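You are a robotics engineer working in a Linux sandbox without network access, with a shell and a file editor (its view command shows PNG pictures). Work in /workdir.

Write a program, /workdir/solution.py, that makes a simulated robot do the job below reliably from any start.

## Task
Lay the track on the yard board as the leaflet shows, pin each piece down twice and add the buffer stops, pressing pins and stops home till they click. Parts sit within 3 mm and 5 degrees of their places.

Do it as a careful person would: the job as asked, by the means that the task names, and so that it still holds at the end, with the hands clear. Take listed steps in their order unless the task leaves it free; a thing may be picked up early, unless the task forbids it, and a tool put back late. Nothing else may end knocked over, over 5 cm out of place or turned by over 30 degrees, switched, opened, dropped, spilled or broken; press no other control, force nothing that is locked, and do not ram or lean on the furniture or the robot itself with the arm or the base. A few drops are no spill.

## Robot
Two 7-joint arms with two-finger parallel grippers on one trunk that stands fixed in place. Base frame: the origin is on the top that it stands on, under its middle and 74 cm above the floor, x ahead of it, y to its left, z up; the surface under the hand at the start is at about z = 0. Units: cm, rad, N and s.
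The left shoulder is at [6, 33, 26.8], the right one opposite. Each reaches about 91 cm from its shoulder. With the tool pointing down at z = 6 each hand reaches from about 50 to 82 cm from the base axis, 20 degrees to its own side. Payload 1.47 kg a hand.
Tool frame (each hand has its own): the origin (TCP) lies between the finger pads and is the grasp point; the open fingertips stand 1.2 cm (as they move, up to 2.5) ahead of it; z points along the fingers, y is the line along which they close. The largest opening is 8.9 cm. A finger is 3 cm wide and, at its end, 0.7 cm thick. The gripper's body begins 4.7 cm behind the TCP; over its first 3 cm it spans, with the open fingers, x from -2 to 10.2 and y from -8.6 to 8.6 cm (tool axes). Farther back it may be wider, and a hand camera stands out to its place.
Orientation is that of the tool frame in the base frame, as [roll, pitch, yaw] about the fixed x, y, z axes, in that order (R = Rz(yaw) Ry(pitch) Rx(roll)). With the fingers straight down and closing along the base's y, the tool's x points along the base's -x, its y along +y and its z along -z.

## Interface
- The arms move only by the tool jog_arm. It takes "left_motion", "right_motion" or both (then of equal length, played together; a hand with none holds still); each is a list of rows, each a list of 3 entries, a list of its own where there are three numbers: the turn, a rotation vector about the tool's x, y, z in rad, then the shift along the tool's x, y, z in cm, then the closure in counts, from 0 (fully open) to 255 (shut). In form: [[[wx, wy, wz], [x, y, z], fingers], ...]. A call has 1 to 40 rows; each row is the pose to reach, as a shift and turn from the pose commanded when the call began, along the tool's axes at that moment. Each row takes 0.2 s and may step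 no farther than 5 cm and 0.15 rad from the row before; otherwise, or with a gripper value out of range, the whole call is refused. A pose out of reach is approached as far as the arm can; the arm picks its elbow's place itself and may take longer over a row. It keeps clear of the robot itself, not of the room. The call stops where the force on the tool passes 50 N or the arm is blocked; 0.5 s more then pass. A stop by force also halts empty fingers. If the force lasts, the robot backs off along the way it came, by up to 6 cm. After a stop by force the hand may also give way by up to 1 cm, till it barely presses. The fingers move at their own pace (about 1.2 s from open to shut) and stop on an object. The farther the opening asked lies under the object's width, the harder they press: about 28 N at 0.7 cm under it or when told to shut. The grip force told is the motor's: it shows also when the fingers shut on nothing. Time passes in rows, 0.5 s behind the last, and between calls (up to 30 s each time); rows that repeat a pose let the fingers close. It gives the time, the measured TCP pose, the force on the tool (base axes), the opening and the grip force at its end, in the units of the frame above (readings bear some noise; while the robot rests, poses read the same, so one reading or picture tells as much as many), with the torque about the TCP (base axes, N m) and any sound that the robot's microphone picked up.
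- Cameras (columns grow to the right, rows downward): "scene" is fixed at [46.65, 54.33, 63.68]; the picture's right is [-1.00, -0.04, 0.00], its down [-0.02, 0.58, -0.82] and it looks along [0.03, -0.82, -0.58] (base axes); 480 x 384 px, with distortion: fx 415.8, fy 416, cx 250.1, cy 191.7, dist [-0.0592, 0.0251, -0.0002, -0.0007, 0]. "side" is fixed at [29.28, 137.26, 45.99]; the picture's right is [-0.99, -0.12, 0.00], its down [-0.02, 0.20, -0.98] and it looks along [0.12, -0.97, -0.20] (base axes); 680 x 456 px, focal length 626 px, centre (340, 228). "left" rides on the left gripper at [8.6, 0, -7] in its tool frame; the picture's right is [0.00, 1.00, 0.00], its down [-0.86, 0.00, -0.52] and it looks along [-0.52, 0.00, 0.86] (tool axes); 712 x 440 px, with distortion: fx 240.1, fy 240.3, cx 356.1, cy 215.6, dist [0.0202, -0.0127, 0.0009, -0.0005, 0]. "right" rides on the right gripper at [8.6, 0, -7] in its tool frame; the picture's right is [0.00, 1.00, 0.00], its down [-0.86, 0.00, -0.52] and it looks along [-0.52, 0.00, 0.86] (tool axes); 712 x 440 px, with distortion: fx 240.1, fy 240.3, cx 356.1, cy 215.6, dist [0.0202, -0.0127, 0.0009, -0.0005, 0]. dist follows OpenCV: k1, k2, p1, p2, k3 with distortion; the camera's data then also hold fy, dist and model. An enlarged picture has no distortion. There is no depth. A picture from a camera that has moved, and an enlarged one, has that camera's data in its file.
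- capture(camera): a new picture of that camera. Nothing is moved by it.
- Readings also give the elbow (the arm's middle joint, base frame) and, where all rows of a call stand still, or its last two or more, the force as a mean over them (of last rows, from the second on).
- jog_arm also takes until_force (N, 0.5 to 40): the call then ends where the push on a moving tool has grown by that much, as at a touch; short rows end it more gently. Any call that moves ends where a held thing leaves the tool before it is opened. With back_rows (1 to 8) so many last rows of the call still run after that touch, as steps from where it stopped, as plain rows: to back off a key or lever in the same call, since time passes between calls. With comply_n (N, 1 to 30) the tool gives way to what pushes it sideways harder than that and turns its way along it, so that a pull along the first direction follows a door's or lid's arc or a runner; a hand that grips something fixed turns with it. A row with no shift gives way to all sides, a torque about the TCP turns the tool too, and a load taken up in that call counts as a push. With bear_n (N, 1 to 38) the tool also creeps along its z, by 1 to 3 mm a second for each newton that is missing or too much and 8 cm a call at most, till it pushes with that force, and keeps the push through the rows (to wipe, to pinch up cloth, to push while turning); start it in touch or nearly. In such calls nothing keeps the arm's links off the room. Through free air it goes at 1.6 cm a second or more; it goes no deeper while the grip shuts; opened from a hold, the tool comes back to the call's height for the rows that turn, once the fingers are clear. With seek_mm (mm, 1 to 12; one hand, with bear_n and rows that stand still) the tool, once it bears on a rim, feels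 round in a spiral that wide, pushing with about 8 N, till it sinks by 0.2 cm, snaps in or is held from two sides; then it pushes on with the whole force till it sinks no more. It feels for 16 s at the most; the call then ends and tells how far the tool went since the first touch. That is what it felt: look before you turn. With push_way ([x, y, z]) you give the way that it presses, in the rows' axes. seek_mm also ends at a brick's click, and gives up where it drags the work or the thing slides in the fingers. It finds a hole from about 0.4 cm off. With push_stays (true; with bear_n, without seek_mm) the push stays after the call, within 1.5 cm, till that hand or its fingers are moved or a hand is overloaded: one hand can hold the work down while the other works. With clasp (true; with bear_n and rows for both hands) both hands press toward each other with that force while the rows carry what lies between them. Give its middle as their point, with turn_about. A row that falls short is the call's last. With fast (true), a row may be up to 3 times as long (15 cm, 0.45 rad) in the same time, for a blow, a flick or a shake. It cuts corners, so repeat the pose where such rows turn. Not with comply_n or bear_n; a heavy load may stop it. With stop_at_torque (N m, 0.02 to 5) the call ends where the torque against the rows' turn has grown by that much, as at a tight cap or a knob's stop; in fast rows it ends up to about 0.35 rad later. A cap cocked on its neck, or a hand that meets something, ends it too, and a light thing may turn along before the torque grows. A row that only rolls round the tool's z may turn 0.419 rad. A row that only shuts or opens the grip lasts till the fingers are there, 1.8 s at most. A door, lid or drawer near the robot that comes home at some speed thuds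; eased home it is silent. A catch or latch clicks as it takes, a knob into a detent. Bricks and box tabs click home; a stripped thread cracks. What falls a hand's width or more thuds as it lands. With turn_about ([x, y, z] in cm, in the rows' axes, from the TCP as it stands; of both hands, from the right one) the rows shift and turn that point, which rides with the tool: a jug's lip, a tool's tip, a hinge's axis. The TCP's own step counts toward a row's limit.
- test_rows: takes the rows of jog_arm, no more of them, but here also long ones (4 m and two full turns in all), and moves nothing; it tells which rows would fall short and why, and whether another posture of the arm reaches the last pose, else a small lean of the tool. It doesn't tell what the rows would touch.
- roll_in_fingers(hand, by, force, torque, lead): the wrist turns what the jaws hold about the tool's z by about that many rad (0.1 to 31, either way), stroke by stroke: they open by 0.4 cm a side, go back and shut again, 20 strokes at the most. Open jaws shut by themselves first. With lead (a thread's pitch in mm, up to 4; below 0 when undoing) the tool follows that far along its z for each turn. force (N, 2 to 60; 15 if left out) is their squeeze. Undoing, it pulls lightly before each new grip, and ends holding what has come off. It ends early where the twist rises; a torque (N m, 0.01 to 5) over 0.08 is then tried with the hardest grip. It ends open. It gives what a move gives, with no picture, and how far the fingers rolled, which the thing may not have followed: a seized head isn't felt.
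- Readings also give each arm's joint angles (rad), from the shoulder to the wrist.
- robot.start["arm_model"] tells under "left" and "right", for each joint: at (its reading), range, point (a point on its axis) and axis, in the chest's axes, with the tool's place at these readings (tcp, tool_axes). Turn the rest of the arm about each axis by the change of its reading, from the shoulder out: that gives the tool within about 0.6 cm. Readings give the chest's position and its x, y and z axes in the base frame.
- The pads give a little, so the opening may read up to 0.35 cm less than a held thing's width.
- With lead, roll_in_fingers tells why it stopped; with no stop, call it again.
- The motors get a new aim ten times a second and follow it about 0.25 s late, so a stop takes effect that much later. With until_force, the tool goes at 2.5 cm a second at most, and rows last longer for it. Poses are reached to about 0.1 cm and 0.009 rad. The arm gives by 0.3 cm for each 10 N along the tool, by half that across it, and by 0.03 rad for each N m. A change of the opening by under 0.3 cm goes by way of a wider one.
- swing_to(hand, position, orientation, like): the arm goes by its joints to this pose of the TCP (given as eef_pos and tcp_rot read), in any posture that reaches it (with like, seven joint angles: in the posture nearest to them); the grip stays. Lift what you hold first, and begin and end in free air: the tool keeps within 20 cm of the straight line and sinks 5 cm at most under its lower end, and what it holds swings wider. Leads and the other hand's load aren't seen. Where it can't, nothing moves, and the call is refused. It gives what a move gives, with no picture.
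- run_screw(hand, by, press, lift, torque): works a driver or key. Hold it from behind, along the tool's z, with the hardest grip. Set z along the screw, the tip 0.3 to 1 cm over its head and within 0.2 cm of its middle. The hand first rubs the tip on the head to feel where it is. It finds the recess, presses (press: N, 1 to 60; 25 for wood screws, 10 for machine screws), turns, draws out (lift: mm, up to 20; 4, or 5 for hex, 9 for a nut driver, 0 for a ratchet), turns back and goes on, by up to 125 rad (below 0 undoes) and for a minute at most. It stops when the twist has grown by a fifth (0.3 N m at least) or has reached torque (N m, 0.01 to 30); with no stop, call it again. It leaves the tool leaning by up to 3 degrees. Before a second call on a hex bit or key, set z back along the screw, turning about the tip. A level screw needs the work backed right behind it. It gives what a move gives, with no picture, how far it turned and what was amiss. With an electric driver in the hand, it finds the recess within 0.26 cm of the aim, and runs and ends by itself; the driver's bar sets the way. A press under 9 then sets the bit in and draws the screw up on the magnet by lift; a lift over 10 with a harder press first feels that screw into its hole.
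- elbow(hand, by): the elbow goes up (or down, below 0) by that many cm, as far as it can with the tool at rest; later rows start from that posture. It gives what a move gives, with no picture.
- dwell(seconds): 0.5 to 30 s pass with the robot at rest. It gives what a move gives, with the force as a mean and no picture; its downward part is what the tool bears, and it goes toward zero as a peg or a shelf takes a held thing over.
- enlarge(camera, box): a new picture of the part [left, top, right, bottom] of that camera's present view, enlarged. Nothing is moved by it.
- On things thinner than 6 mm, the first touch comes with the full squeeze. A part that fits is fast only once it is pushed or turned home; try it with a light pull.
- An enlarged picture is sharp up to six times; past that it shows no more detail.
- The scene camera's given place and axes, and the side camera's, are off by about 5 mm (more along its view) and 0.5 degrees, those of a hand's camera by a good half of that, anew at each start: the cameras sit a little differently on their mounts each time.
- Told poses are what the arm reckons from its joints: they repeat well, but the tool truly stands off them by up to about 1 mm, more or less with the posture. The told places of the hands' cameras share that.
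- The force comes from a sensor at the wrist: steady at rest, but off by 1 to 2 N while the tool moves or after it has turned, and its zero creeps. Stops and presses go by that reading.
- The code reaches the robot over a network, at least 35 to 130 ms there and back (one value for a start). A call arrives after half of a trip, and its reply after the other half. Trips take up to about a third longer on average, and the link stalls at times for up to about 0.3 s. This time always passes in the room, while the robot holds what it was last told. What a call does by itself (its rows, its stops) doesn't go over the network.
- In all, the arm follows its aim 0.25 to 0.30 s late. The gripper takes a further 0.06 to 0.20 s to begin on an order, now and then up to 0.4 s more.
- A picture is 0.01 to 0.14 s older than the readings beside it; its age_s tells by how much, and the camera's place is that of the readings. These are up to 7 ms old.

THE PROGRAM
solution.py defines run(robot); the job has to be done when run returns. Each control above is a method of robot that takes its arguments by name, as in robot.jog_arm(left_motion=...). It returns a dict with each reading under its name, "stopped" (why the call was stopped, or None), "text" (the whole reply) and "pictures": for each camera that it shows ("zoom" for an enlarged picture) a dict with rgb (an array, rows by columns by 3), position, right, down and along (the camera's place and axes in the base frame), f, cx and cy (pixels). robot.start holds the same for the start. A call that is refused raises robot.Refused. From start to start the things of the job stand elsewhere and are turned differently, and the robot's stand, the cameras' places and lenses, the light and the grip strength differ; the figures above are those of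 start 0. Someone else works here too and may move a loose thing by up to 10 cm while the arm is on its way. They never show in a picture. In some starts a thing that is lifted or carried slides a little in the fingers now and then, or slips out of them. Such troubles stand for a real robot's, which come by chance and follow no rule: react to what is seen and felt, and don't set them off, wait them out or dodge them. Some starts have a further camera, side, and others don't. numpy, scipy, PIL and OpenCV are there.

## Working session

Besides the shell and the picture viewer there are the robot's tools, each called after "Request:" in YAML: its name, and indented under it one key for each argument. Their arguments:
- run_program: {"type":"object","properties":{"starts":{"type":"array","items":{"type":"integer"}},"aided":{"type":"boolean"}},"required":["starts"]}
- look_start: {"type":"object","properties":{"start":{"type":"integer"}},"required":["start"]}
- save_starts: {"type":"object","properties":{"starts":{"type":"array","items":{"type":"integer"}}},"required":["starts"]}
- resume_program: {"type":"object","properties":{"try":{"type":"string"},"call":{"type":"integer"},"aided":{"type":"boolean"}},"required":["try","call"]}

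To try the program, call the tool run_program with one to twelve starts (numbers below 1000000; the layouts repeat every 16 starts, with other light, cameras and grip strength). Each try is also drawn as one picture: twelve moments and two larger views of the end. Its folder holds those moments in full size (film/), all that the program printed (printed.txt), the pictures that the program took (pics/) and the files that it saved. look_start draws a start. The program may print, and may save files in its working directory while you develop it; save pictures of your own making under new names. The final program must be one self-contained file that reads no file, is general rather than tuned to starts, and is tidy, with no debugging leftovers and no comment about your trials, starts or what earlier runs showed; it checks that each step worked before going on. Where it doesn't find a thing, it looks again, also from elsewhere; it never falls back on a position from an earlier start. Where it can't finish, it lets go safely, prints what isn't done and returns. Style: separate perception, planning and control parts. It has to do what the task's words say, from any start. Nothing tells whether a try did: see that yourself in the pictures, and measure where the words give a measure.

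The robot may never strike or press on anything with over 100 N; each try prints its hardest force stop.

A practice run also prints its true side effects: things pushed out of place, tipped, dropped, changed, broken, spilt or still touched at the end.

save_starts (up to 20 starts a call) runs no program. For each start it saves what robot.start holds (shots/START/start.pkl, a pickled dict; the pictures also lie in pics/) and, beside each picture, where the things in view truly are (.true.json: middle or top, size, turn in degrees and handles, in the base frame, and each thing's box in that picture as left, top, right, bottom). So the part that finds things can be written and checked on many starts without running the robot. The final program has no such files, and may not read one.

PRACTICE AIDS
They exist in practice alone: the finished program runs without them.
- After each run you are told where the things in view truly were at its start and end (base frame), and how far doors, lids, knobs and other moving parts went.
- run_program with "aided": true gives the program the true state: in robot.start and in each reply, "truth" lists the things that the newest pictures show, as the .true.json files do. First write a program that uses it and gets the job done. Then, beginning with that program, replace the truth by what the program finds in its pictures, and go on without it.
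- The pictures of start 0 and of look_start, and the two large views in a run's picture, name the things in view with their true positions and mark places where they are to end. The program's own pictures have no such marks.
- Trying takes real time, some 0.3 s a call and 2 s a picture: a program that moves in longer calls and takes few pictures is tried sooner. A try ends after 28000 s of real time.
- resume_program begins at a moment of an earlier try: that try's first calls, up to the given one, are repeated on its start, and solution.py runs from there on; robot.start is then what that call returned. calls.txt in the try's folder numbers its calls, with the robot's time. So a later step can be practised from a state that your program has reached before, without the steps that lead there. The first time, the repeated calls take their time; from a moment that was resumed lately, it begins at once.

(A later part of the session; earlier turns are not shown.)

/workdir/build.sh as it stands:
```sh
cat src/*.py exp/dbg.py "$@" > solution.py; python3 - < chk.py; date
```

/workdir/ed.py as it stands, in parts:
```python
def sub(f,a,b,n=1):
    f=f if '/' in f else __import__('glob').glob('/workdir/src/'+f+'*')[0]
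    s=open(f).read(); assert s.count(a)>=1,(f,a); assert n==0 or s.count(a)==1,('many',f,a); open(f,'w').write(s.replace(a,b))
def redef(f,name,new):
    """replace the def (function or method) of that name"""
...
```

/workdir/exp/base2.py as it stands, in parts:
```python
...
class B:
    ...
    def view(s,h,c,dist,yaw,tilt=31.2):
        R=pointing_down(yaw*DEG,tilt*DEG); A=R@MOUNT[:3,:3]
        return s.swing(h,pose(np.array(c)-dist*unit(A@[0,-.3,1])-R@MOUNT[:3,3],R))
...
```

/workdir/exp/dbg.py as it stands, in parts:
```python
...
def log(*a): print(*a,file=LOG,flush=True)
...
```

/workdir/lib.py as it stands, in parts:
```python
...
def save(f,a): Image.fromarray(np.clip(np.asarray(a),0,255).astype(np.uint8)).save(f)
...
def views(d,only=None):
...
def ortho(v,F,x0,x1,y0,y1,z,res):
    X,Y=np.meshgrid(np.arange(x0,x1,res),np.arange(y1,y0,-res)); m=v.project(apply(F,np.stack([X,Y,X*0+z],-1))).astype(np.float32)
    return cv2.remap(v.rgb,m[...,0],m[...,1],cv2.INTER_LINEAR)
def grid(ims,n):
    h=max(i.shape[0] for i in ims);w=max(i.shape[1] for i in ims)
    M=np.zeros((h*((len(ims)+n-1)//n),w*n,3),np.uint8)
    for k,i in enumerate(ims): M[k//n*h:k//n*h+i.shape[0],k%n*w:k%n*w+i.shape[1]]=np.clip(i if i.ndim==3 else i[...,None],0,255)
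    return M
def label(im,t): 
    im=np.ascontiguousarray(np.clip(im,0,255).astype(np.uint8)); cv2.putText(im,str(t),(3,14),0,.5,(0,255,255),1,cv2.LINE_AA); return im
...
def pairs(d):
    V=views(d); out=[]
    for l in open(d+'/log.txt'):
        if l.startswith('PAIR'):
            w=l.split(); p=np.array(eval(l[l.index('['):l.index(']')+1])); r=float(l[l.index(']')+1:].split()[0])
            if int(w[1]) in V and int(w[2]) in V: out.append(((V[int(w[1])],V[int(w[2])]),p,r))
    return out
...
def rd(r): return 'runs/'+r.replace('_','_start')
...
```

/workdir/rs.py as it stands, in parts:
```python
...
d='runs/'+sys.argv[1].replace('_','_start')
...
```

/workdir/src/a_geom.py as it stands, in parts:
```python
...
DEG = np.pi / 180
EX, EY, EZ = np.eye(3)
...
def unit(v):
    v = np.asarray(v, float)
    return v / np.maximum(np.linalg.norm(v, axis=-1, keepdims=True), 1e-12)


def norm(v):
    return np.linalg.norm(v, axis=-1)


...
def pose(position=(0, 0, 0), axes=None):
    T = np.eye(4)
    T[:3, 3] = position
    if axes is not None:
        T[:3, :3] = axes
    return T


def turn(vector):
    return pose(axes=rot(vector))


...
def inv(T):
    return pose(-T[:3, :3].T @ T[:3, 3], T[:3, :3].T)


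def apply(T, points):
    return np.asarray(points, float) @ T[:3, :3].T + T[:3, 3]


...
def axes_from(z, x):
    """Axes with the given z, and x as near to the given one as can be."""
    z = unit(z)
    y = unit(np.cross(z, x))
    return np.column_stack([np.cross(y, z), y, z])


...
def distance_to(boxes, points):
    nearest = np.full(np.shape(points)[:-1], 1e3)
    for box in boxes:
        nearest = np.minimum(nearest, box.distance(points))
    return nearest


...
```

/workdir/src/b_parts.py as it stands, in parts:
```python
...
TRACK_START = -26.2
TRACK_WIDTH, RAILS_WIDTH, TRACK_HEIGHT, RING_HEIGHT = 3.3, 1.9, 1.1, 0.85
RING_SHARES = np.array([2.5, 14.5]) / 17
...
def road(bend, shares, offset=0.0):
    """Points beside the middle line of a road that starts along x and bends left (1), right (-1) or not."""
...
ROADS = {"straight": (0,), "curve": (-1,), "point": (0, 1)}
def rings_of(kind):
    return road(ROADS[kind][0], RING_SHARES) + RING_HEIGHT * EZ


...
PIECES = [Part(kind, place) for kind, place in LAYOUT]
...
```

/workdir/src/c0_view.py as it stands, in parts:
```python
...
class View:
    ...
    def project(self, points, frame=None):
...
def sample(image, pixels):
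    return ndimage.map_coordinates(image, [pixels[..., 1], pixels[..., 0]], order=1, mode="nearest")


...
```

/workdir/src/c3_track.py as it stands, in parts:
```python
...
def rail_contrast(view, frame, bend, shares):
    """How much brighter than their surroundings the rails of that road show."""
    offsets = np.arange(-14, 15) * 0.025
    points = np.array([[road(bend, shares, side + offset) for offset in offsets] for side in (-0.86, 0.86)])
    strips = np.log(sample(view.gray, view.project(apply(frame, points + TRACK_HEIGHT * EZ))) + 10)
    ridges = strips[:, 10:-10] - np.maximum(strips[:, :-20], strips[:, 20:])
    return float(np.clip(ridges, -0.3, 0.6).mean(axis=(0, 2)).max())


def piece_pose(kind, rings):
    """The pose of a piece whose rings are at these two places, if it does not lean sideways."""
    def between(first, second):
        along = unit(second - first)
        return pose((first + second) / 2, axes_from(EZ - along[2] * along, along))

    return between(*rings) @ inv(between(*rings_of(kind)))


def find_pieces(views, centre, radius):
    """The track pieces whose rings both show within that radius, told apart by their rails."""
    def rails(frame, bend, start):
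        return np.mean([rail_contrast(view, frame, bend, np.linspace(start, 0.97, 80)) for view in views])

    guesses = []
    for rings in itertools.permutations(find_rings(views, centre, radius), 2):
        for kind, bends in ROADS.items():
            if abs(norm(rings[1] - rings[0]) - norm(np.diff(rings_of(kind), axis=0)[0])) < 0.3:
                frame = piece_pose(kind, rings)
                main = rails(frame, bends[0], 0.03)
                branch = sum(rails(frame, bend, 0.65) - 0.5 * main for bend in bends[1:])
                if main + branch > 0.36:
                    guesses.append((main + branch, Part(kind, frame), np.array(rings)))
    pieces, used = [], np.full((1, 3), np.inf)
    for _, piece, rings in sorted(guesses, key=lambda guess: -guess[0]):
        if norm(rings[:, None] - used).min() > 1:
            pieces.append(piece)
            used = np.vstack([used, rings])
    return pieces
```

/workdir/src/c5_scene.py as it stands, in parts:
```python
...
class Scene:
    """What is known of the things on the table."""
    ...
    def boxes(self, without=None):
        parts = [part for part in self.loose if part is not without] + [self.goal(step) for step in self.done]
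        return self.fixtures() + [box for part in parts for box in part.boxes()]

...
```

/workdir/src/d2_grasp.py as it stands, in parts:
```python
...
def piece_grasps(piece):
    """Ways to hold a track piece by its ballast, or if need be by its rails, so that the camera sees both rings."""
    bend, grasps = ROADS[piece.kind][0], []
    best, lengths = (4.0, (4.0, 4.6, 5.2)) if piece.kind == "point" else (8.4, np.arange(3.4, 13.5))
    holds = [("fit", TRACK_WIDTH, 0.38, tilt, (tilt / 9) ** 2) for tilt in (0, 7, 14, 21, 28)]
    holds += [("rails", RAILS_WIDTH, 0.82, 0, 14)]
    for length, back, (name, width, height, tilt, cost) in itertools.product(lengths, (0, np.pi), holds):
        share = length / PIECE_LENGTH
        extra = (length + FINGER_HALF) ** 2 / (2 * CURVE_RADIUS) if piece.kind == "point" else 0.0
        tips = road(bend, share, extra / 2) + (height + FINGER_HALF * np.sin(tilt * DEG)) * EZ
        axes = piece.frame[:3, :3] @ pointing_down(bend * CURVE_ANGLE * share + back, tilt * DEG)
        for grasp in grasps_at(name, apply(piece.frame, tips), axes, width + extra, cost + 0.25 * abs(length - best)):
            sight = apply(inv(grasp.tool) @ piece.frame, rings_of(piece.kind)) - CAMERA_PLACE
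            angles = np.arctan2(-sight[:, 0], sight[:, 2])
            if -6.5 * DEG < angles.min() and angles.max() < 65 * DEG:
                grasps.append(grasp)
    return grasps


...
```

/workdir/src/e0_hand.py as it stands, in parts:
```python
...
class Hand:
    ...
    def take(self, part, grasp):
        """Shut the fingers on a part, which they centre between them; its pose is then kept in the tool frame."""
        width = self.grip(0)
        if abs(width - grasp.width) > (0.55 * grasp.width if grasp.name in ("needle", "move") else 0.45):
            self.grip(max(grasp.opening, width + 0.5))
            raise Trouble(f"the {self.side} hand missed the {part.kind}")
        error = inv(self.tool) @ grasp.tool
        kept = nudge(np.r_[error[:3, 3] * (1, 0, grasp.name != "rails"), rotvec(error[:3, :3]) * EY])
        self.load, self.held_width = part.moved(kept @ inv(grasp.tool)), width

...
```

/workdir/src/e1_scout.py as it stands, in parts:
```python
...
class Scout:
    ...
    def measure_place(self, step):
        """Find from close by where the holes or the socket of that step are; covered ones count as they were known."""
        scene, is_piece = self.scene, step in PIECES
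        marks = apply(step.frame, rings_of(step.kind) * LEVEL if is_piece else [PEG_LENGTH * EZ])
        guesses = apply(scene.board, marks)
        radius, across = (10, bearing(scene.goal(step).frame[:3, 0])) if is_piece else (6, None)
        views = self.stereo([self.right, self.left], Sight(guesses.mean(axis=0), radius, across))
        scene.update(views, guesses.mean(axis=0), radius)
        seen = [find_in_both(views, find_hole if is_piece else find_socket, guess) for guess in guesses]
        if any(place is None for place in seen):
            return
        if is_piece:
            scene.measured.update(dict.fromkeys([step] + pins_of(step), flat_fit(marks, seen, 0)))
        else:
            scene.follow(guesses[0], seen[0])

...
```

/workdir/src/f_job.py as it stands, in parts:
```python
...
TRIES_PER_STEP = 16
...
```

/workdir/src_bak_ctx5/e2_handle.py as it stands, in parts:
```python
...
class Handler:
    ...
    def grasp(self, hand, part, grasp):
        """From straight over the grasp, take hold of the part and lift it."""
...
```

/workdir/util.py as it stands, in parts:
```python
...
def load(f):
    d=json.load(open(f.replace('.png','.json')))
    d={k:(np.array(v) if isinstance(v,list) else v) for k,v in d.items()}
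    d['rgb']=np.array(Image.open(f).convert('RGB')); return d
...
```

```bash
cd /workdir && for s in 80 81 83 85 91; do echo "== $s: $(cat runs/039_start$s/printed.txt | tr '\n' ' ' | cut -c1-150)"; grep -E "^(DROP|!!)" runs/039_start$s/log.txt | cut -c1-110 | uniq -f2 | head -16; done; cat show
```

```text
== 80: Giving up: the point does not go into its place Not done: 1 x point, 3 x straight, 1 x curve 170 calls 8 troubles 
DROP point(1.30,-13.75,7.03|0,0)
!! 52 attempt dropped
!! 68 push_clear the fingers find no room at the pin
== 81: Giving up: the point does not go into its place Not done: 1 x point, 3 x straight, 1 x curve 417 calls 22 troubles 
DROP point(1.44,-13.89,7.02|0,0)
!! 52 attempt dropped
!! 125 observe the right hand did not get there: out of reach
!! 262 observe the left arm finds no clear way
!! 274 find no loose point is to be seen
!! 283 observe the left arm finds no clear way
!! 310 inspect the point is not where it was
!! 385 observe the left arm finds no clear way
!! 412 inspect the point is not where it was
== 83: Giving up: the straight does not go into its place Not done: 2 x straight, 1 x curve 299 calls 12 troubles 
DROP point(-13.05,-5.94,7.05|0,0)
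!! 51 attempt dropped
DROP point(-15.74,-4.76,7.04|-2,-0)
!! 71 attempt dropped
DROP straight(-8.15,-14.73,7.08|3,0)
!! 125 attempt dropped
DROP straight(-2.65,-6.04,7.02|2,0)
!! 147 attempt dropped
DROP straight(-9.17,-9.85,7.05|2,0)
!! 200 attempt dropped
!! 238 clear_round no hand can get at the straight
== 85: Giving up: the straight does not go into its place Not done: 3 x straight, 1 x curve 301 calls 9 troubles 
DROP point(-16.23,-4.37,7.09|0,0)
!! 53 attempt dropped
DROP point(-17.38,-3.90,7.08|-0,-0)
!! 73 attempt dropped
DROP straight(-2.84,-6.73,7.02|-0,0)
!! 122 attempt dropped
DROP straight(-2.05,-4.94,7.07|-0,-0)
!! 142 attempt dropped
!! 160 pick the right hand missed the straight
!! 294 set_piece the straight meets something over its place
== 91: Giving up: the straight does not go into its place Not done: 2 x straight, 1 x curve 301 calls 12 troubles 
DROP point(-13.64,-5.60,7.04|-0,-0)
!! 58 attempt dropped
DROP point(-16.34,-4.35,7.04|-1,-0)
!! 78 attempt dropped
DROP straight(-2.03,-4.90,7.06|-0,-0)
!! 129 attempt dropped
DROP straight(-1.25,-3.82,7.05|1,0)
!! 149 attempt dropped
DROP straight(-5.44,-8.29,7.06|-2,-0)
!! 200 attempt dropped
DROP straight(-2.12,-10.16,7.08|-1,-0)
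!! 221 attempt dropped
!! 258 clear_round no hand can get at the straight
A="$*" python3 - < /workdir/sh.py
```

```bash
cd /workdir && for r in "039_80 52 70" "039_81 52 66" "039_83 200 240" "039_91 221 260" "039_85 142 165"; do set -- $r; echo "== $1"; W=200 ./lg $1 $2 $3 | grep -E '^PAIR' | sed -E 's/(pin|stop)\([^)]*\) ?//g; s/doubts.*//' | cut -c1-170; done; cat sh.py
```

```text
== 039_80
PAIR 54 56 x [56.24, -30.99, 1.0] 15 cpu4.1 curve(-11.40,-13.49,2.15|10,0) straight(-11.46,-20.55,2.15|-1,0) point(0.84,-10.95,2.15|-10,0) 
PAIR 58 60 x [62.39, -51.88, 2.1] 10 cpu1.2 
PAIR 62 64 x [54.59, -33.29, 2.15] 10 cpu2.0 point(0.84,-10.95,2.15|-10,0) 
PAIR 66 68 x [57.12, -31.29, 0.6] 5 cpu0.5 
== 039_81
PAIR 54 56 x [45.57, -20.16, 1.0] 15 cpu8.2 curve(-11.11,-16.70,2.15|9,0) straight(-11.43,-23.70,2.15|-3,0) straight(0.58,-11.84,1.68|-4,3) 
PAIR 58 60 x [51.74, -41.24, 2.1] 10 cpu0.6 
PAIR 62 64 x [38.87, -0.6, 1.0] 13 cpu8.0 pin(10.95,-12.9
== 039_83
PAIR 202 204 x [57.35, -30.51, 1.0] 15 cpu3.9 curve(-12.93,-14.69,2.15|16,0) straight(-8.63,-9.33,1.45|-1,0) 
PAIR 206 208 x [35.14, -17.55, 2.1] 10 cpu2.1 
PAIR 210 212 x [56.59, -30.5, 1.45] 10 cpu1.8 curve(-13.00,-14.57,2.15|16,0) straight(-8.72,-9.24,1.45|-1,0) 
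PAIR 214 216 x [50.66, -22.43, 2.0] 5 cpu0.6 
PAIR 231 233 x [35.14, -17.55, 2.1] 10 cpu0.6 
PAIR 236 238 x [56.6, -30.63, 1.45] 10 cpu2.2 curve(-12.92,-14.63,1.83|16,0) straight(-8.60,-9.24,1.45|-1,0) 
== 039_91
PAIR 223 225 x [56.23, -35.87, 1.0] 15 cpu3.4 curve(-12.11,-15.72,2.15|8,0) straight(-1.58,-9.17,1.76|-1,2) 
PAIR 227 229 x [38.77, -28.16, 2.1] 10 cpu0.7 
PAIR 231 233 x [55.15, -36.2, 1.76] 10 cpu2.7 straight(-1.55,-9.20,1.87|-1,2) 
PAIR 235 237 x [55.25, -27.8, 1.2] 5 cpu0.7 
PAIR 252 254 x [38.77, -28.16, 2.1] 10 cpu0.8 
PAIR 256 258 x [55.15, -36.15, 1.87] 10 cpu1.9 straight(-1.55,-9.21,1.84|-1,2) 
== 039_85
PAIR 144 146 x [52.32, -39.7, 1.0] 15 cpu5.3 straight(-1.83,-4.45,3.60|-1,-3) 
PAIR 148 150 x [50.48, -40.14, 2.1] 10 cpu1.1 straight(-1.91,-4.44,3.66|-1,-3) 
PAIR 152 154 x [51.87, -39.96, 3.66] 10 cpu1.7 straight(-1.90,-4.45,3.72|-1,-3) 
PAIR 163 165 x [50.48, -40.14, 2.1] 10 cpu1.0 straight(-1.91,-4.05,3.72|1,-4) 
import sys,os
from lib import *
a=os.environ['A'].split(); d=runs(a[0])[0] if '_' not in a[0] else 'runs/'+a[0].replace('_','_start'); lo,hi=int(a[1]),int(a[2]); f=float(a[3]) if len(a)>3 else .55
V=views(d,range(lo,hi+1))
save('v/a.png',grid([label(cv2.resize(v.rgb*1.2,None,fx=f*712/v.width,fy=f*712/v.width,interpolation=cv2.INTER_AREA),'%d%s'%(v.n,v.cam[0])) for v in V.values()],min(len(V),int(1600/(712*f)))))
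```

```bash
cd /workdir && python3 - <<'E'
from lib import *
ims=[]
for r,ns in (('039_80',(62,64)),('039_81',(54,56)),('039_83',(210,212)),('039_91',(231,233)),('039_85',(152,154))):
    V=views(rd(r),ns)
    for n in ns:
        v=V[n]; ims.append(label(cv2.resize(v.rgb*1.2,(640,396),interpolation=cv2.INTER_AREA),r+' %d'%n))
save('v/a.png',grid([ims[0],ims[2],ims[4],ims[6],ims[7],ims[8]],2))
E
```

```text
(no output)
```

View /workdir/v/a.png

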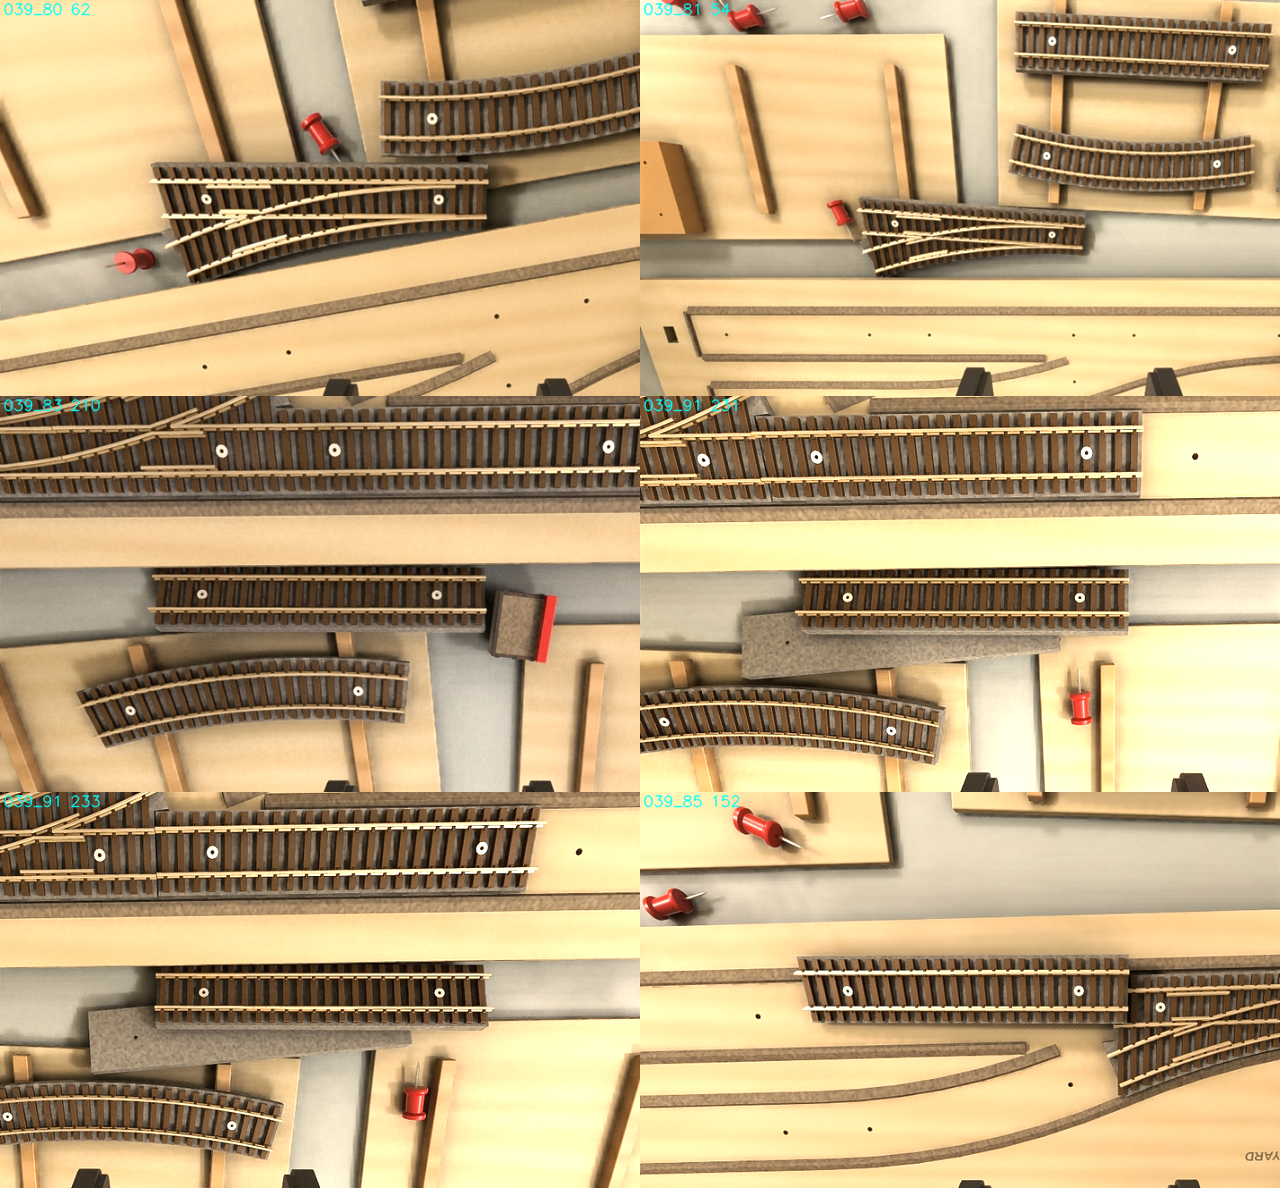

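```bash
cd /workdir && cat src/c0_view.py | sed -n 1,72p | grep -n "def " ; grep -n "def " src/a_geom.py | tr '\n' ';'; cat > exp/roll.py <<'E'
from lib import *
def rolled(kind,rings,roll):
    def between(a,b):
        al=unit(b-a); return pose((a+b)/2,axes_from(EZ-al[2]*al,al))
    return between(*rings)@turn(roll*EX)@inv(between(*rings_of(kind)))
def curve_(views,p):
    rings=apply(p.frame,rings_of(p.kind)); out=[]
    for r in ROLLS:
        f=rolled(p.kind,rings,r*DEG)
        out.append([np.mean([rail_contrast(v,f,b,np.linspace(0.65 if k else .03,.97,80)) for v in views]) for k,b in enumerate(ROADS[p.kind])])
    return np.array(out)
ROLLS=np.arange(-40,41,2.)
def peak(s):
    w=np.maximum(s-(s.max()-0.25*(s.max()-s.min())),0); return (w*ROLLS).sum()/w.sum()
E
python3 - <<'E'
exec(open('/workdir/exp/roll.py').read())
for r in ('036_80','036_85','036_88','039_81','039_85','039_91'):
    t=time.time(); o=[]
    for vs,c,rad in pairs(rd(r))[:40]:
        if rad<=8 or (r=='039_81' and vs[0].n>60): continue
        for p in find_pieces(vs,c,rad+8):
            if norm(p.middle-c)>1.25*rad: continue
            s=curve_(vs,p).sum(axis=1); ac=abs(unit(vs[0].eye-vs[1].eye)@p.frame[:3,1])
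            o.append('%d%s r%d %.0f/%.0f(%.2f%s)'%(vs[0].n,p.kind[0],rad,ROLLS[s.argmax()],peak(s),s.max()-s[20],'' if ac>.8 else ' along'))
    print(r,int(time.time()-t),' | '.join(o))
E
```

```text
5:def camera_frame(picture):
13:    def __init__(self, picture, tool=None, mount=None, opening=None):
24:    def eye(self):
27:    def project(self, points, frame=None):
40:    def rays(self, pixels):
47:    def on_level(self, pixels, z):
52:    def scale(self, point):
56:    def holds(self, pixels, border=0):
61:def sample(image, pixels):
65:def triangulate(views, pixels):
26:def unit(v):;31:def norm(v):;35:def rot(vector):;39:def rotvec(matrix):;43:def pose(position=(0, 0, 0), axes=None):;51:def turn(vector):;55:def nudge(six):;60:def flat_pose(x, y, z, yaw):;64:def inv(T):;68:def apply(T, points):;72:def raised(T, height):;76:def backed(T, distance):;80:def heading(angle):;84:def compass(count):;88:def bearing(v):;92:def angle_between(a, b):;96:def axes_from(z, x):;103:def pointing_down(yaw, tilt=0.0):;108:def pose_gap(A, B):;113:def corners(low, high):;120:    def __init__(self, frame, low, high):;125:    def corners(self):;128:    def distance(self, points):;134:def distance_to(boxes, points):;144:    def __init__(self, message, spot=None):;036_80 52 19s r20 2/-1(0.00 along) | 19s r20 0/-11(0.00 along) | 23s r20 0/-1(0.00 along) | 23c r20 4/0(0.00 along) | 23s r20 -8/-10(0.00 along) | 23p r20 -4/-3(0.02 along) | 27p r20 -8/-6(0.01 along) | 42p r10 6/1(0.00 along) | 65p r10 6/1(0.00 along) | 142c r10 0/16(0.00 along) | 142s r10 6/0(0.00 along) | 164s r10 2/-0(0.00 along) | 174s r10 2/-0(0.00 along) | 174s r10 -4/-15(0.00 along) | 198s r10 -6/0(0.00 along) | 202s r10 -2/-12(0.00 along) | 206c r10 4/1(0.00 along) | 218s r15 -2/5(0.00 along) | 218c r15 14/2(0.01 along) |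 218s r15 2/0(0.00 along) | 222s r10 -10/-11(0.00 along) | 226s r10 2/7(0.00 along) | 226c r10 14/5(0.01 along) | 237s r10 -2/-11(0.00 along) | 241s r10 10/8(0.00 along) | 241c r10 0/1(0.00 along) | 252s r10 -2/-11(0.00 along) | 256s r10 2/9(0.00 along) | 256c r10 -4/0(0.00 along) | 280c r10 2/2(0.00 along) | 280s r10 -2/-11(0.00 along) | 284s r10 -8/-14(0.00 along) | 288s r10 0/-0(0.00 along) | 310s r10 -4/0(0.00 along) | 310s r10 -4/-14(0.00 along)
036_85 21 20s r20 0/-4(0.00 along) | 20s r20 -2/-13(0.00 along) | 24c r20 -2/-4(0.00 along) | 24s r20 -4/-13(0.00 along) | 24p r20 -4/-3(0.02 along) | 28p r20 -6/-6(0.00 along) | 43p r10 4/2(0.00 along) | 68p r10 6/1(0.00 along) | 162c r10 4/16(0.00 along) | 162s r10 0/-0(0.00 along) | 184s r10 2/0(0.00 along) | 194s r10 -4/-1(0.00 along) | 194s r10 -6/-15(0.00 along) | 218s r10 -4/0(0.00 along) | 222s r10 -4/-12(0.00 along) | 226c r10 2/1(0.00 along) | 251c r10 -4/2(0.00 along) | 251s r10 -4/-11(0.00 along) | 255s r10 -4/-14(0.00 along) | 259s r10 0/-1(0.00 along) | 283s r10 -2/0(0.00 along) | 283s r10 -28/-14(0.01 along)
036_88 24 19s r20 4/-2(0.00 along) | 19s r20 -8/-12(0.00 along) | 23c r20 2/-1(0.00 along) | 23s r20 -8/-10(0.00 along) | 23p r20 -4/-6(0.02 along) | 27p r20 -4/-5(0.01 along) | 37p r13 0/0(0.00 along) | 45p r10 6/1(0.00 along) | 68p r10 2/2(0.01 along) | 143c r10 0/16(0.00 along) | 143s r10 -2/0(0.00 along) | 165s r10 6/0(0.00 along) | 175s r10 0/-0(0.00 along) | 200s r10 4/-0(0.00 along) | 204s r10 -4/-12(0.00 along) | 208c r10 0/1(0.00 along) | 230c r10 0/2(0.00 along) | 230s r10 -4/-11(0.00 along) | 234s r10 -2/-15(0.00 along) | 238s r10 4/-0(0.00 along) | 262s r10 -4/-0(0.00 along) | 262s r10 -2/-14(0.00 along)
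039_81 11 19s r20 4/-3(0.00 along) | 19s r20 -4/-11(0.00 along) | 19c r20 -6/-3(0.00 along) | 19s r20 -6/-11(0.00 along) | 23c r20 6/-4(0.00 along) | 23s r20 -4/-13(0.00 along) | 23s r20 2/-5(0.00 along) | 23p r20 -4/-5(0.03 along) | 27p r20 -2/-3(0.00 along) | 40p r10 6/1(0.00 along) | 54s r15 -2/-15(0.00 along) | 54c r15 -4/-5(0.00 along) | 54s r15 -16/1(0.02 along)
039_85 45 20s r20 0/-5(0.00 along) | 20s r20 0/-14(0.00 along) | 24c r20 2/-4(0.00 along) | 24s r20 -4/-13(0.00 along) | 24p r20 -2/-2(0.01 along) | 28p r20 -4/-6(0.00 along) | 43p r10 0/2(0.00 along) | 55p r15 2/0(0.00 along) | 59p r10 0/-2(0.00 along) | 63p r10 4/1(0.00 along) | 75p r15 6/1(0.00 along) | 79p r10 4/-0(0.00 along) | 83p r10 2/0(0.00 along) | 104p r10 2/1(0.00 along) | 112c r10 0/16(0.00 along) | 112s r10 -2/-0(0.00 along) | 124s r15 0/-0(0.00 along) | 124c r15 0/-11(0.00 along) | 124p r15 2/5(0.00 along) | 128s r10 0/-8(0.00 along) | 132s r10 -4/0(0.00 along) | 144s r15 -8/1(0.00 along) | 144p r15 4/5(0.00 along) | 144c r15 -2/-10(0.00 along) | 148s r10 -2/-3(0.00 along) | 152s r10 -6/0(0.00 along) | 163s r10 -6/-2(0.00 along) | 167s r10 -2/0(0.00 along) | 179s r10 0/-2(0.00 along) | 183s r10 -4/-0(0.00 along) | 208s r10 14/2(0.01 along) | 212s r10 10/2(0.00 along) | 216s r10 14/2(0.01 along) | 227s r10 8/-0(0.00 along) | 231s r10 0/-0(0.00 along) | 254s r10 10/2(0.01 along) | 258s r10 12/3(0.00 along) | 262s r10 10/2(0.01 along) | 274s r10 2/-0(0.00 along) | 278s r10 0/-0(0.00 along)
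039_91 60 19s r20 4/-3(0.00 along) | 19s r20 -2/-13(0.00 along) | 23c r20 -6/-4(0.00 along) | 23s r20 -6/-13(0.00 along) | 23p r20 -4/-5(0.02 along) | 27p r20 -8/-6(0.01 along) | 36p r13 0/0(0.00 along) | 48p r10 4/1(0.00 along) | 60c r15 -2/-14(0.00 along) | 60p r15 2/-0(0.00 along) | 64p r10 -2/-5(0.00 along) | 68p r10 2/-1(0.00 along) | 80p r15 4/0(0.01 along) | 80c r15 0/-11(0.00 along) | 84p r10 -4/-2(0.00 along) | 88p r10 2/-0(0.00 along) | 111p r10 4/1(0.01 along) | 119c r10 2/16(0.00 along) | 119s r10 0/0(0.00 along) | 131s r15 -2/-2(0.00 along) | 131c r15 -4/-10(0.00 along) | 131p r15 0/4(0.00 along) | 135s r10 0/-6(0.00 along) | 139s r10 -6/-0(0.00 along) | 151s r15 6/1(0.00 along) | 151p r15 -2/4(0.00 along) | 155s r10 2/-1(0.00 along) | 159s r10 4/0(0.00 along) | 180s r10 0/0(0.00 along) | 190s r10 0/-1(0.00 along) | 190s r10 -4/-15(0.00 along) | 202s r15 6/11(0.00 along) | 202c r15 -2/-12(0.00 along) | 202p r15 0/8(0.00 along) | 210s r10 -8/-1(0.00 along) | 223s r15 8/14(0.00 along) | 223c r15 -6/-10(0.00 along) | 223s r15 -22/-7(0.09 along) | 231s r10 -2/14(0.00 along) | 231c r10 -4/-13(0.00 along) | 231s r10 -24/-9(0.08 along) | 256s r10 4/14(0.00 along) | 256c r10 -2/-13(0.00 along) | 256s r10 -26/-8(0.07 along) | 265s r10 2/14(0.00 along) | 265c r10 -2/-13(0.00 along) | 265s r10 -26/-7(0.07 along) | 273s r10 2/14(0.00 along) | 273c r10 -4/-13(0.00 along) | 273s r10 -24/-9(0.08 along)
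```

```bash
cd /workdir && cat > exp/roll.py <<'E'
from lib import *
def between(a,b,roll=0):
    al=unit(b-a); return pose((a+b)/2,axes_from(EZ-al[2]*al,al))@turn(roll*EX)
ROLLS=np.arange(-50,51,1.)
def match(views,rings,roll,dz=-0.08):
    pts=np.stack(np.broadcast_arrays(np.arange(-7.5,7.5,0.05),np.array([-1.35,-1.2,-.55,-.4,.4,.55,1.2,1.35])[:,None],dz),-1)
    P=apply(between(*rings,roll),pts)
    s=[ndimage.gaussian_filter1d(np.log(sample(v.gray,v.project(P))+10),1.5,order=1) for v in views]
    return np.corrcoef(s[0].ravel(),s[1].ravel())[0,1]
E
python3 - <<'E'
exec(open('/workdir/exp/roll.py').read())
D=[]
for r in ('036_80','036_85','036_88','036_82','036_90','039_81','039_85','039_91'):
    for vs,c,rad in pairs(rd(r))[:40]:
        if rad<=8 or (r=='039_81' and vs[0].n>60): continue
        for p in find_pieces(vs,c,rad+8):
            if norm(p.middle-c)>1.25*rad: continue
            D.append((r,vs[0].n,vs[1].n,rad,p.kind,p.frame,norm(p.middle-c)))
pickle.dump(D,open('exp/rolls.pkl','wb'))
E
cat > exp/roll2.py <<'E'
D=pickle.load(open('exp/rolls.pkl','rb')); VV={r:views(rd(r),{n for d in D if d[0]==r for n in d[1:3]}) for r in {d[0] for d in D}}
def report(f,full=False):
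    lev=[];o=[]
    for r,a,b,rad,kind,frame,off in D:
        vs=VV[r][a],VV[r][b]; rings=apply(frame,rings_of(kind))
        roll,s=f(vs,rings)
        if r[:3]=='036' and not (r=='036_80' and 215<a<230 and kind=='curve'): lev.append((roll,s,rad,off))
        elif a>50: o.append('%s:%d%s %.0f(%.2f)'%(r[4:],a,kind[0],roll,s))
    lev=np.array(lev); 
    for nm,m in (('close',(lev[:,2]==10)&(lev[:,3]<2)),('off',(lev[:,2]==10)&(lev[:,3]>=2)),('far',lev[:,2]>10)): print(nm,m.sum(),'roll',np.percentile(lev[m,0],[0,5,50,95,100]),'score',np.percentile(lev[m,1],[0,5,50]).round(2))
    if full: print(' '.join(o))
E
python3 - <<'E'
exec(open('/workdir/exp/roll.py').read()); exec(open('/workdir/exp/roll2.py').read())
for dz in (0,-0.08,-0.16):
    def f(vs,rings):
        s=np.array([match(vs,rings,r*DEG,dz) for r in ROLLS]); return ROLLS[s.argmax()],s.max()
    print(dz); report(f,dz==-0.08)
E
```

```text
0
close 52 roll [-44.  -40.9   0.    5.    6. ] score [0.09 0.12 0.31]
off 35 roll [-40.   -7.    1.    6.3   7. ] score [0.11 0.16 0.31]
far 37 roll [-47.  -46.  -37.    9.8  47. ] score [0.06 0.15 0.3 ]
-0.08
close 52 roll [-39.  -36.    1.    4.9  48. ] score [0.21 0.22 0.5 ]
off 35 roll [-41. -13.   1.   2.   6.] score [0.22 0.25 0.51]
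far 37 roll [-45.  -42.4 -24.   47.4  50. ] score [0.04 0.17 0.35]
80:218c 16(0.34) 80:226c 15(0.35) 81:54s -45(0.43) 81:54c -42(0.31) 81:54s -9(0.50) 85:55p 1(0.54) 85:59p 0(0.68) 85:63p 0(0.62) 85:75p 1(0.58) 85:79p 1(0.62) 85:83p 0(0.66) 85:104p 3(0.57) 85:112c 1(0.51) 85:112s 0(0.53) 85:124s 5(0.26) 85:124c -32(0.21) 85:124p -22(0.21) 85:128s 7(0.32) 85:132s 6(0.45) 85:144s -4(0.45) 85:144p 7(0.18) 85:144c -8(0.25) 85:148s -7(0.48) 85:152s -6(0.54) 85:163s -4(0.42) 85:167s -4(0.53) 85:179s 0(0.40) 85:183s 1(0.51) 85:208s 16(0.35) 85:212s 17(0.23) 85:216s 17(0.35) 85:227s 1(0.37) 85:231s 2(0.49) 85:254s 16(0.37) 85:258s 17(0.32) 85:262s 17(0.38) 85:274s 0(0.46) 85:278s 1(0.46) 91:60c 1(0.57) 91:60p 0(0.50) 91:64p -1(0.68) 91:68p -3(0.59) 91:80p 2(0.45) 91:80c 5(0.47) 91:84p 1(0.69) 91:88p -1(0.63) 91:111p 2(0.64) 91:119c -2(0.49) 91:119s 0(0.50) 91:131s 5(0.22) 91:131c 4(0.32) 91:131p 5(0.32) 91:135s 6(0.28) 91:139s 7(0.36) 91:151s 1(0.33) 91:151p -36(0.20) 91:155s 1(0.45) 91:159s 1(0.50) 91:180s 1(0.47) 91:190s -33(0.21) 91:190s -41(0.21) 91:202s 0(0.66) 91:202c -39(0.24) 91:202p -24(0.19) 91:210s -41(0.22) 91:223s 0(0.52) 91:223c -34(0.24) 91:223s -26(0.57) 91:231s 0(0.49) 91:231c -24(0.17) 91:231s -27(0.60) 91:256s 0(0.50) 91:256c 3(0.20) 91:256s -27(0.59) 91:265s 0(0.55) 91:265c 3(0.28) 91:265s -27(0.61) 91:273s 0(0.52) 91:273c -32(0.17) 91:273s -27(0.63)
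-0.16
close 52 roll [-28.  -25.9   1.    4.    7. ] score [0.18 0.23 0.53]
off 35 roll [-45.  -43.3   1.    2.    2. ] score [0.23 0.26 0.6 ]
far 37 roll [-50.  -44.8  -1.    6.2  50. ] score [0.03 0.24 0.39]
```

```bash
cd /workdir && python3 - <<'E'
exec(open('/workdir/exp/roll.py').read()); exec(open('/workdir/exp/roll2.py').read())
ims=[]
for r,a,b,rad,kind,frame,off in D:
    if (r,a,kind) in (('039_91',190,'straight'),('039_85',212,'straight'),('039_91',231,'straight'),('036_80',42,'point')) and off<2:
        F=between(*apply(frame,rings_of(kind)))
        for v in (VV[r][a],VV[r][b]): ims.append(label(ortho(v,F,-7,7,-2,2,-0.1,0.02)*1.5,r+' %d'%v.n))
save('v/a.png',grid(ims,2))
E
```

```text
(no output)
```

View /workdir/v/a.png

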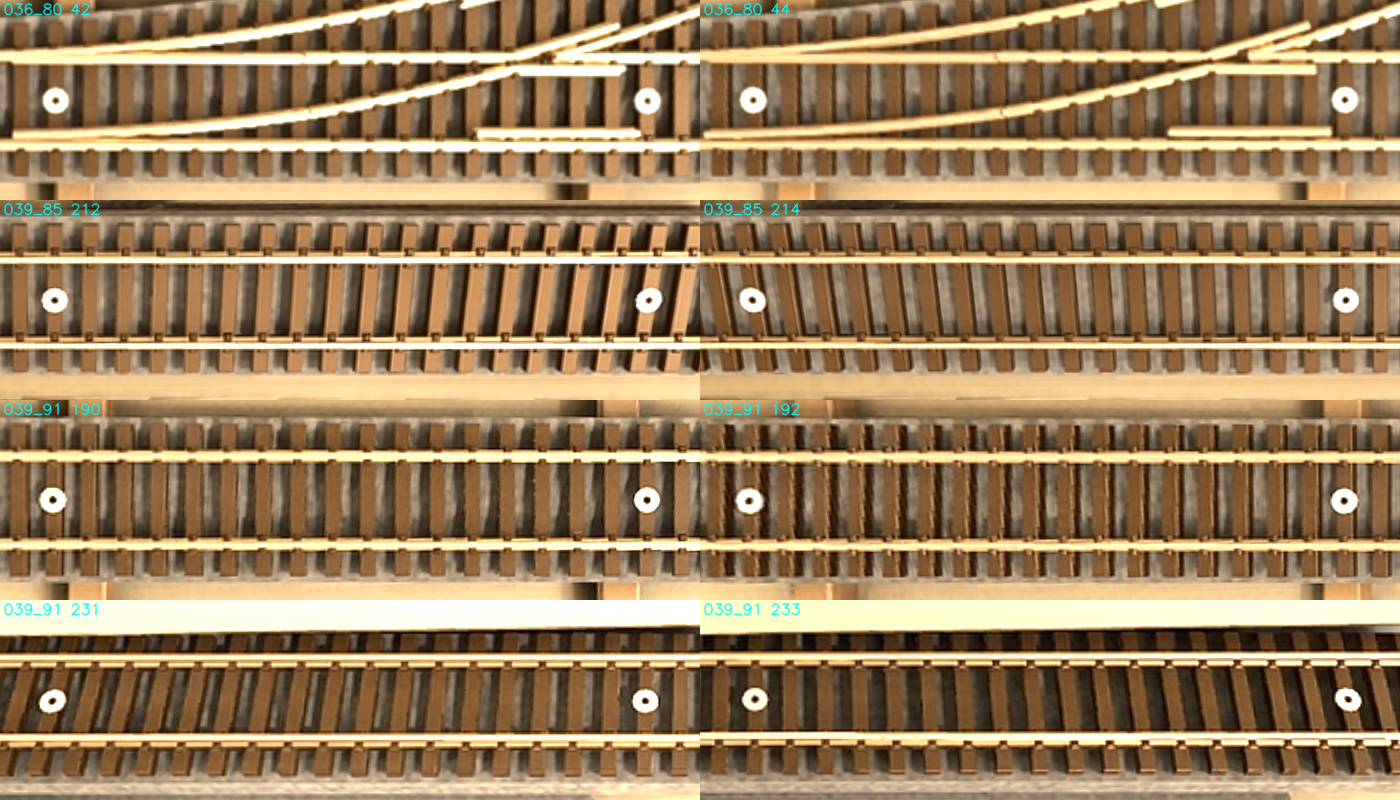

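```bash
cd /workdir && cat >> exp/roll.py <<'E'
def ppose(kind,rings,roll): return between(*rings,roll)@inv(between(*rings_of(kind)))
def square(view,frame,bend,im):
    pts=np.array([road(bend,np.linspace(0.03,0.97,240),o) for o in OFF])+0.8*EZ
    s=np.gradient(sample(im,view.project(apply(frame,pts))),axis=1)
    return s.mean(axis=0).var()/s.var()
OFF=np.array([-1.35,-1.2,-.55,-.35,-.12,.12,.35,.55,1.2,1.35])
E
sed -i 's/roll,s=f(vs,rings)/roll,s=f(vs,rings,kind)/' exp/roll2.py
python3 - <<'E'
exec(open('/workdir/exp/roll.py').read()); exec(open('/workdir/exp/roll2.py').read())
ROLLS=np.arange(-50,51,2.)
for nm,g in (('gray',lambda v:np.log(v.gray+10)),('rb',lambda v:np.log((v.rgb[...,0]+10)/(v.rgb[...,2]+10)))):
    def f(vs,rings,kind):
        I=[g(v) for v in vs]
        s=np.array([np.mean([square(v,ppose(kind,rings,r*DEG),ROADS[kind][0],i) for v,i in zip(vs,I)]) for r in ROLLS]); return ROLLS[s.argmax()],s.max()
    t=time.time(); print(nm); report(f,nm=='rb'); print((time.time()-t)/len(D))
E
```

```text
gray
close 52 roll [0. 0. 0. 0. 4.] score [0.57 0.65 0.85]
off 35 roll [0. 0. 0. 0. 0.] score [0.71 0.75 0.84]
far 37 roll [-2.  0.  0.  0.  0.] score [0.38 0.46 0.67]
0.05745380726443628
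rb
close 52 roll [0. 0. 0. 0. 4.] score [0.68 0.74 0.94]
off 35 roll [0. 0. 0. 0. 0.] score [0.84 0.87 0.94]
far 37 roll [-2.  0.  0.  0.  0.] score [0.58 0.62 0.84]
80:218c 16(0.93) 80:226c 16(0.95) 81:54s 0(0.92) 81:54c 0(0.94) 81:54s -16(0.65) 85:55p -2(0.66) 85:59p -2(0.71) 85:63p -2(0.70) 85:75p -2(0.65) 85:79p -2(0.71) 85:83p -2(0.68) 85:104p 0(0.70) 85:112c 0(0.93) 85:112s 0(0.92) 85:124s 6(0.88) 85:124c 0(0.91) 85:124p 0(0.74) 85:128s 4(0.91) 85:132s 4(0.91) 85:144s -6(0.90) 85:144p 0(0.68) 85:144c 2(0.70) 85:148s -6(0.94) 85:152s -6(0.93) 85:163s -4(0.93) 85:167s -4(0.93) 85:179s 0(0.93) 85:183s 0(0.93) 85:208s 16(0.94) 85:212s 16(0.94) 85:216s 16(0.94) 85:227s 0(0.92) 85:231s 0(0.92) 85:254s 16(0.94) 85:258s 16(0.94) 85:262s 16(0.94) 85:274s 0(0.93) 85:278s 0(0.92) 91:60c 0(0.81) 91:60p -4(0.58) 91:64p -4(0.63) 91:68p -4(0.65) 91:80p -2(0.58) 91:80c 0(0.65) 91:84p -2(0.65) 91:88p -2(0.67) 91:111p 0(0.64) 91:119c 0(0.90) 91:119s 0(0.89) 91:131s 4(0.84) 91:131c 0(0.84) 91:131p 0(0.66) 91:135s 4(0.89) 91:139s 4(0.89) 91:151s 0(0.83) 91:151p 0(0.64) 91:155s 0(0.91) 91:159s 0(0.90) 91:180s 0(0.90) 91:190s 0(0.90) 91:190s 0(0.84) 91:202s 0(0.82) 91:202c 0(0.86) 91:202p 0(0.69) 91:210s 0(0.90) 91:223s 0(0.84) 91:223c 0(0.87) 91:223s -24(0.71) 91:231s 0(0.91) 91:231c 0(0.88) 91:231s -24(0.82) 91:256s 0(0.91) 91:256c 0(0.87) 91:256s -24(0.83) 91:265s 0(0.91) 91:265c 0(0.88) 91:265s -24(0.83) 91:273s 0(0.91) 91:273c 0(0.88) 91:273s -24(0.83)
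0.058946326309937055
```

```bash
cd /workdir && cp -r src src_bak_ctx6 && cat ed.py | head -30 && python3 - <<'E'
from ed import *
redef('c3','piece_pose','''def sleeper_squareness(view, frame, bend):
    """Near 1 if the sleepers show straight across that road, as they do when the frame leans like the piece."""
    offsets = np.outer((-1, 1), (0.12, 0.35, 0.55, 1.2, 1.35)).ravel()
    points = np.array([road(bend, np.linspace(0.03, 0.97, 240), offset) for offset in offsets]) + SLEEPER_HEIGHT * EZ
    edges = np.diff(np.log(sample(view.rgb, view.project(apply(frame, points))) + 10) @ (1, 0, -1))
    return edges.mean(axis=0).var() / (edges.var() + 1e-9)


def piece_pose(views, kind, rings):
    """The pose of a piece whose rings are at these two places."""
    def between(first, second):
        along = unit(second - first)
        return pose((first + second) / 2, axes_from(EZ - along[2] * along, along))

    frames = [between(*rings) @ turn(lean * DEG * EX) @ inv(between(*rings_of(kind))) for lean in range(-51, 52, 3)]
    return max(frames, key=lambda frame: sum(sleeper_squareness(view, frame, ROADS[kind][0]) for view in views))
''')
sub('c3','frame = piece_pose(kind, rings)','frame = piece_pose(views, kind, rings)')
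sub('c3','for side in (-0.86, 0.86)])','for side in RAILS])')
sub('b_','TRACK_WIDTH, RAILS_WIDTH, TRACK_HEIGHT, RING_HEIGHT = 3.3, 1.9, 1.1, 0.85','TRACK_WIDTH, TRACK_HEIGHT, RING_HEIGHT, SLEEPER_HEIGHT = 3.3, 1.1, 0.85, 0.82\nRAILS, RAIL_WIDTH = (-0.86, 0.86), 0.18')
sub('d2','''    holds = [("fit", TRACK_WIDTH, 0.38, tilt, (tilt / 9) ** 2) for tilt in (0, 7, 14, 21, 28)]
    holds += [("rails", RAILS_WIDTH, 0.82, 0, 14)]
    for length, back, (name, width, height, tilt, cost) in itertools.product(lengths, (0, np.pi), holds):''','''    holds = [("fit", TRACK_WIDTH, 0, 0.38, tilt, (tilt / 9) ** 2) for tilt in (0, 7, 14, 21, 28)]
    holds += [("rails", np.ptp(RAILS) + RAIL_WIDTH, 0, SLEEPER_HEIGHT, 0, 14)]
    holds += [("rails", RAIL_WIDTH, side, SLEEPER_HEIGHT, 0, 20) for side in RAILS]
    for length, back, (name, width, side, height, tilt, cost) in itertools.product(lengths, (0, np.pi), holds):''')
sub('d2','tips = road(bend, share, extra / 2)','tips = road(bend, share, side + extra / 2)')
sub('d2','by its ballast, or if need be by its rails, so that','by its ballast, or else by its rails or one rail, so that')
sub('e0','> (0.55 * grasp.width if grasp.name in ("needle", "move") else 0.45):','> min(0.55 * grasp.width, np.inf if grasp.name == "move" else 0.45):')
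sub('e1','''        if any(place is None for place in seen):
            return
''','''        cover = [box for part in scene.loose for box in part.boxes()]
        if any(place is None for place in seen) or distance_to(cover, guesses).min() < 1:
            return
''')
E
sed -n 134,142p src/a_geom.py; sed -n 61,64p src/c0_view.py; grep STEP runs/039_start83/log.txt | tail -9 | head -4;  grep STEP runs/039_start91/log.txt | tail -8 | head -3; grep STEP runs/039_start8[01]/log.txt | grep -E "call 5"; cat rs.py
```

```text
def sub(f,a,b,n=1):
    f=f if '/' in f else __import__('glob').glob('/workdir/src/'+f+'*')[0]
    s=open(f).read(); assert s.count(a)>=1,(f,a); assert n==0 or s.count(a)==1,('many',f,a); open(f,'w').write(s.replace(a,b))
def redef(f,name,new):
    """replace the def (function or method) of that name"""
    import ast,glob
    f=glob.glob('/workdir/src/'+f+'*')[0]; s=open(f).read(); L=s.split('\n')
    N=[n for n in ast.walk(ast.parse(s)) if isinstance(n,(ast.FunctionDef,ast.ClassDef)) and n.name==name]; assert len(N)==1,(name,len(N))
    n=N[0]; a=min([n.lineno]+[d.lineno for d in n.decorator_list])-1; b=n.end_lineno
    if not new.strip():
        while b<len(L)-1 and not L[b].strip() and (n.col_offset==0 or L[b+1].strip()): b+=1
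        L[a:b]=[]
    else: L[a:b]=new.strip('\n').split('\n')
    open(f,'w').write('\n'.join(L))
def distance_to(boxes, points):
    nearest = np.full(np.shape(points)[:-1], 1e3)
    for box in boxes:
        nearest = np.minimum(nearest, box.distance(points))
    return nearest


class Trouble(Exception):
    """A step did not work out; spot is where things may no longer lie as they did."""
def sample(image, pixels):
    return ndimage.map_coordinates(image, [pixels[..., 1], pixels[..., 0]], order=1, mode="nearest")


STEP 4 call 180
STEP 4 call 204
STEP 4 call 229
STEP 4 call 238
STEP 4 call 204
STEP 4 call 225
STEP 4 call 250
runs/039_start80/log.txt:STEP 0 call 56
runs/039_start81/log.txt:STEP 0 call 56
import sys,base64,zlib
d='runs/'+sys.argv[1].replace('_','_start')
open('exp/_resume.py','w').write('RESUME=%r\n'%base64.b64encode(zlib.compress(open('%s/s%04d.pkl'%(d,int(sys.argv[2])),'rb').read()))+'\n'.join(sys.argv[3:])+'\n')
```

```bash
cd /workdir && python3 - <<'E'
from ed import *
sub('c3','''    edges = np.diff(np.log(sample(view.rgb, view.project(apply(frame, points))) + 10) @ (1, 0, -1))
''','''    pixels = view.project(apply(frame, points))
    edges = np.diff(np.log((sample(view.rgb[..., 0], pixels) + 10) / (sample(view.rgb[..., 2], pixels) + 10)))
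''')
E
python3 - <<'E'
from lib import *
D=pickle.load(open('exp/rolls.pkl','rb'))
for r in ('036_82','039_81','039_91'):
    t=time.time(); n=0
    for vs,c,rad in pairs(rd(r))[:40]:
        if rad<=8 or (r=='039_81' and vs[0].n>100): continue
        new=[p for p in find_pieces(vs,c,rad+8) if norm(p.middle-c)<=1.25*rad]; n+=1
        old=sorted(d[4] for d in D if d[0]==r and d[1]==vs[0].n)
        if old!=sorted(p.kind for p in new) or any(abs(p.frame[2,1])>.1 for p in new): print(r,vs[0].n,old,[(p.kind,round(np.arcsin(p.frame[2,1])/DEG)) for p in new])
    print(r,(time.time()-t)/n)
E
cat > exp/e16.py <<'E'
Scene.open_steps=lambda s:[p for p in PIECES if p not in s.done]; TRIES_PER_STEP=6
E
python3 rs.py 039_83 204 "MAXCALL=270" "$(cat exp/e16.py)"; sh build.sh exp/_resume.py
```

```text
036_82 2.8811467488606772
039_81 54 ['curve', 'straight', 'straight'] [('straight', 0), ('curve', 0), ('point', -15)]
039_81 75 [] [('straight', 0), ('curve', 0)]
039_81 79 [] [('straight', 0), ('curve', 0)]
039_81 83 [] [('straight', 0), ('straight', 0)]
039_81 2.5206488020279827
039_91 131 ['curve', 'point', 'straight'] [('straight', 6), ('curve', 0), ('point', 0)]
039_91 135 ['straight'] [('straight', 6)]
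039_91 139 ['straight'] [('straight', 6)]
039_91 223 ['curve', 'straight', 'straight'] [('straight', 0), ('straight', -24), ('curve', 0)]
039_91 231 ['curve', 'straight', 'straight'] [('straight', -24), ('straight', 0), ('curve', 0)]
039_91 256 ['curve', 'straight', 'straight'] [('straight', -24), ('straight', 0), ('curve', 0)]
039_91 265 ['curve', 'straight', 'straight'] [('straight', -24), ('straight', 0), ('curve', 0)]
039_91 273 ['curve', 'straight', 'straight'] [('straight', -24), ('straight', 0), ('curve', 0)]
039_91 3.354721582852877
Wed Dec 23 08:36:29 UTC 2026
```

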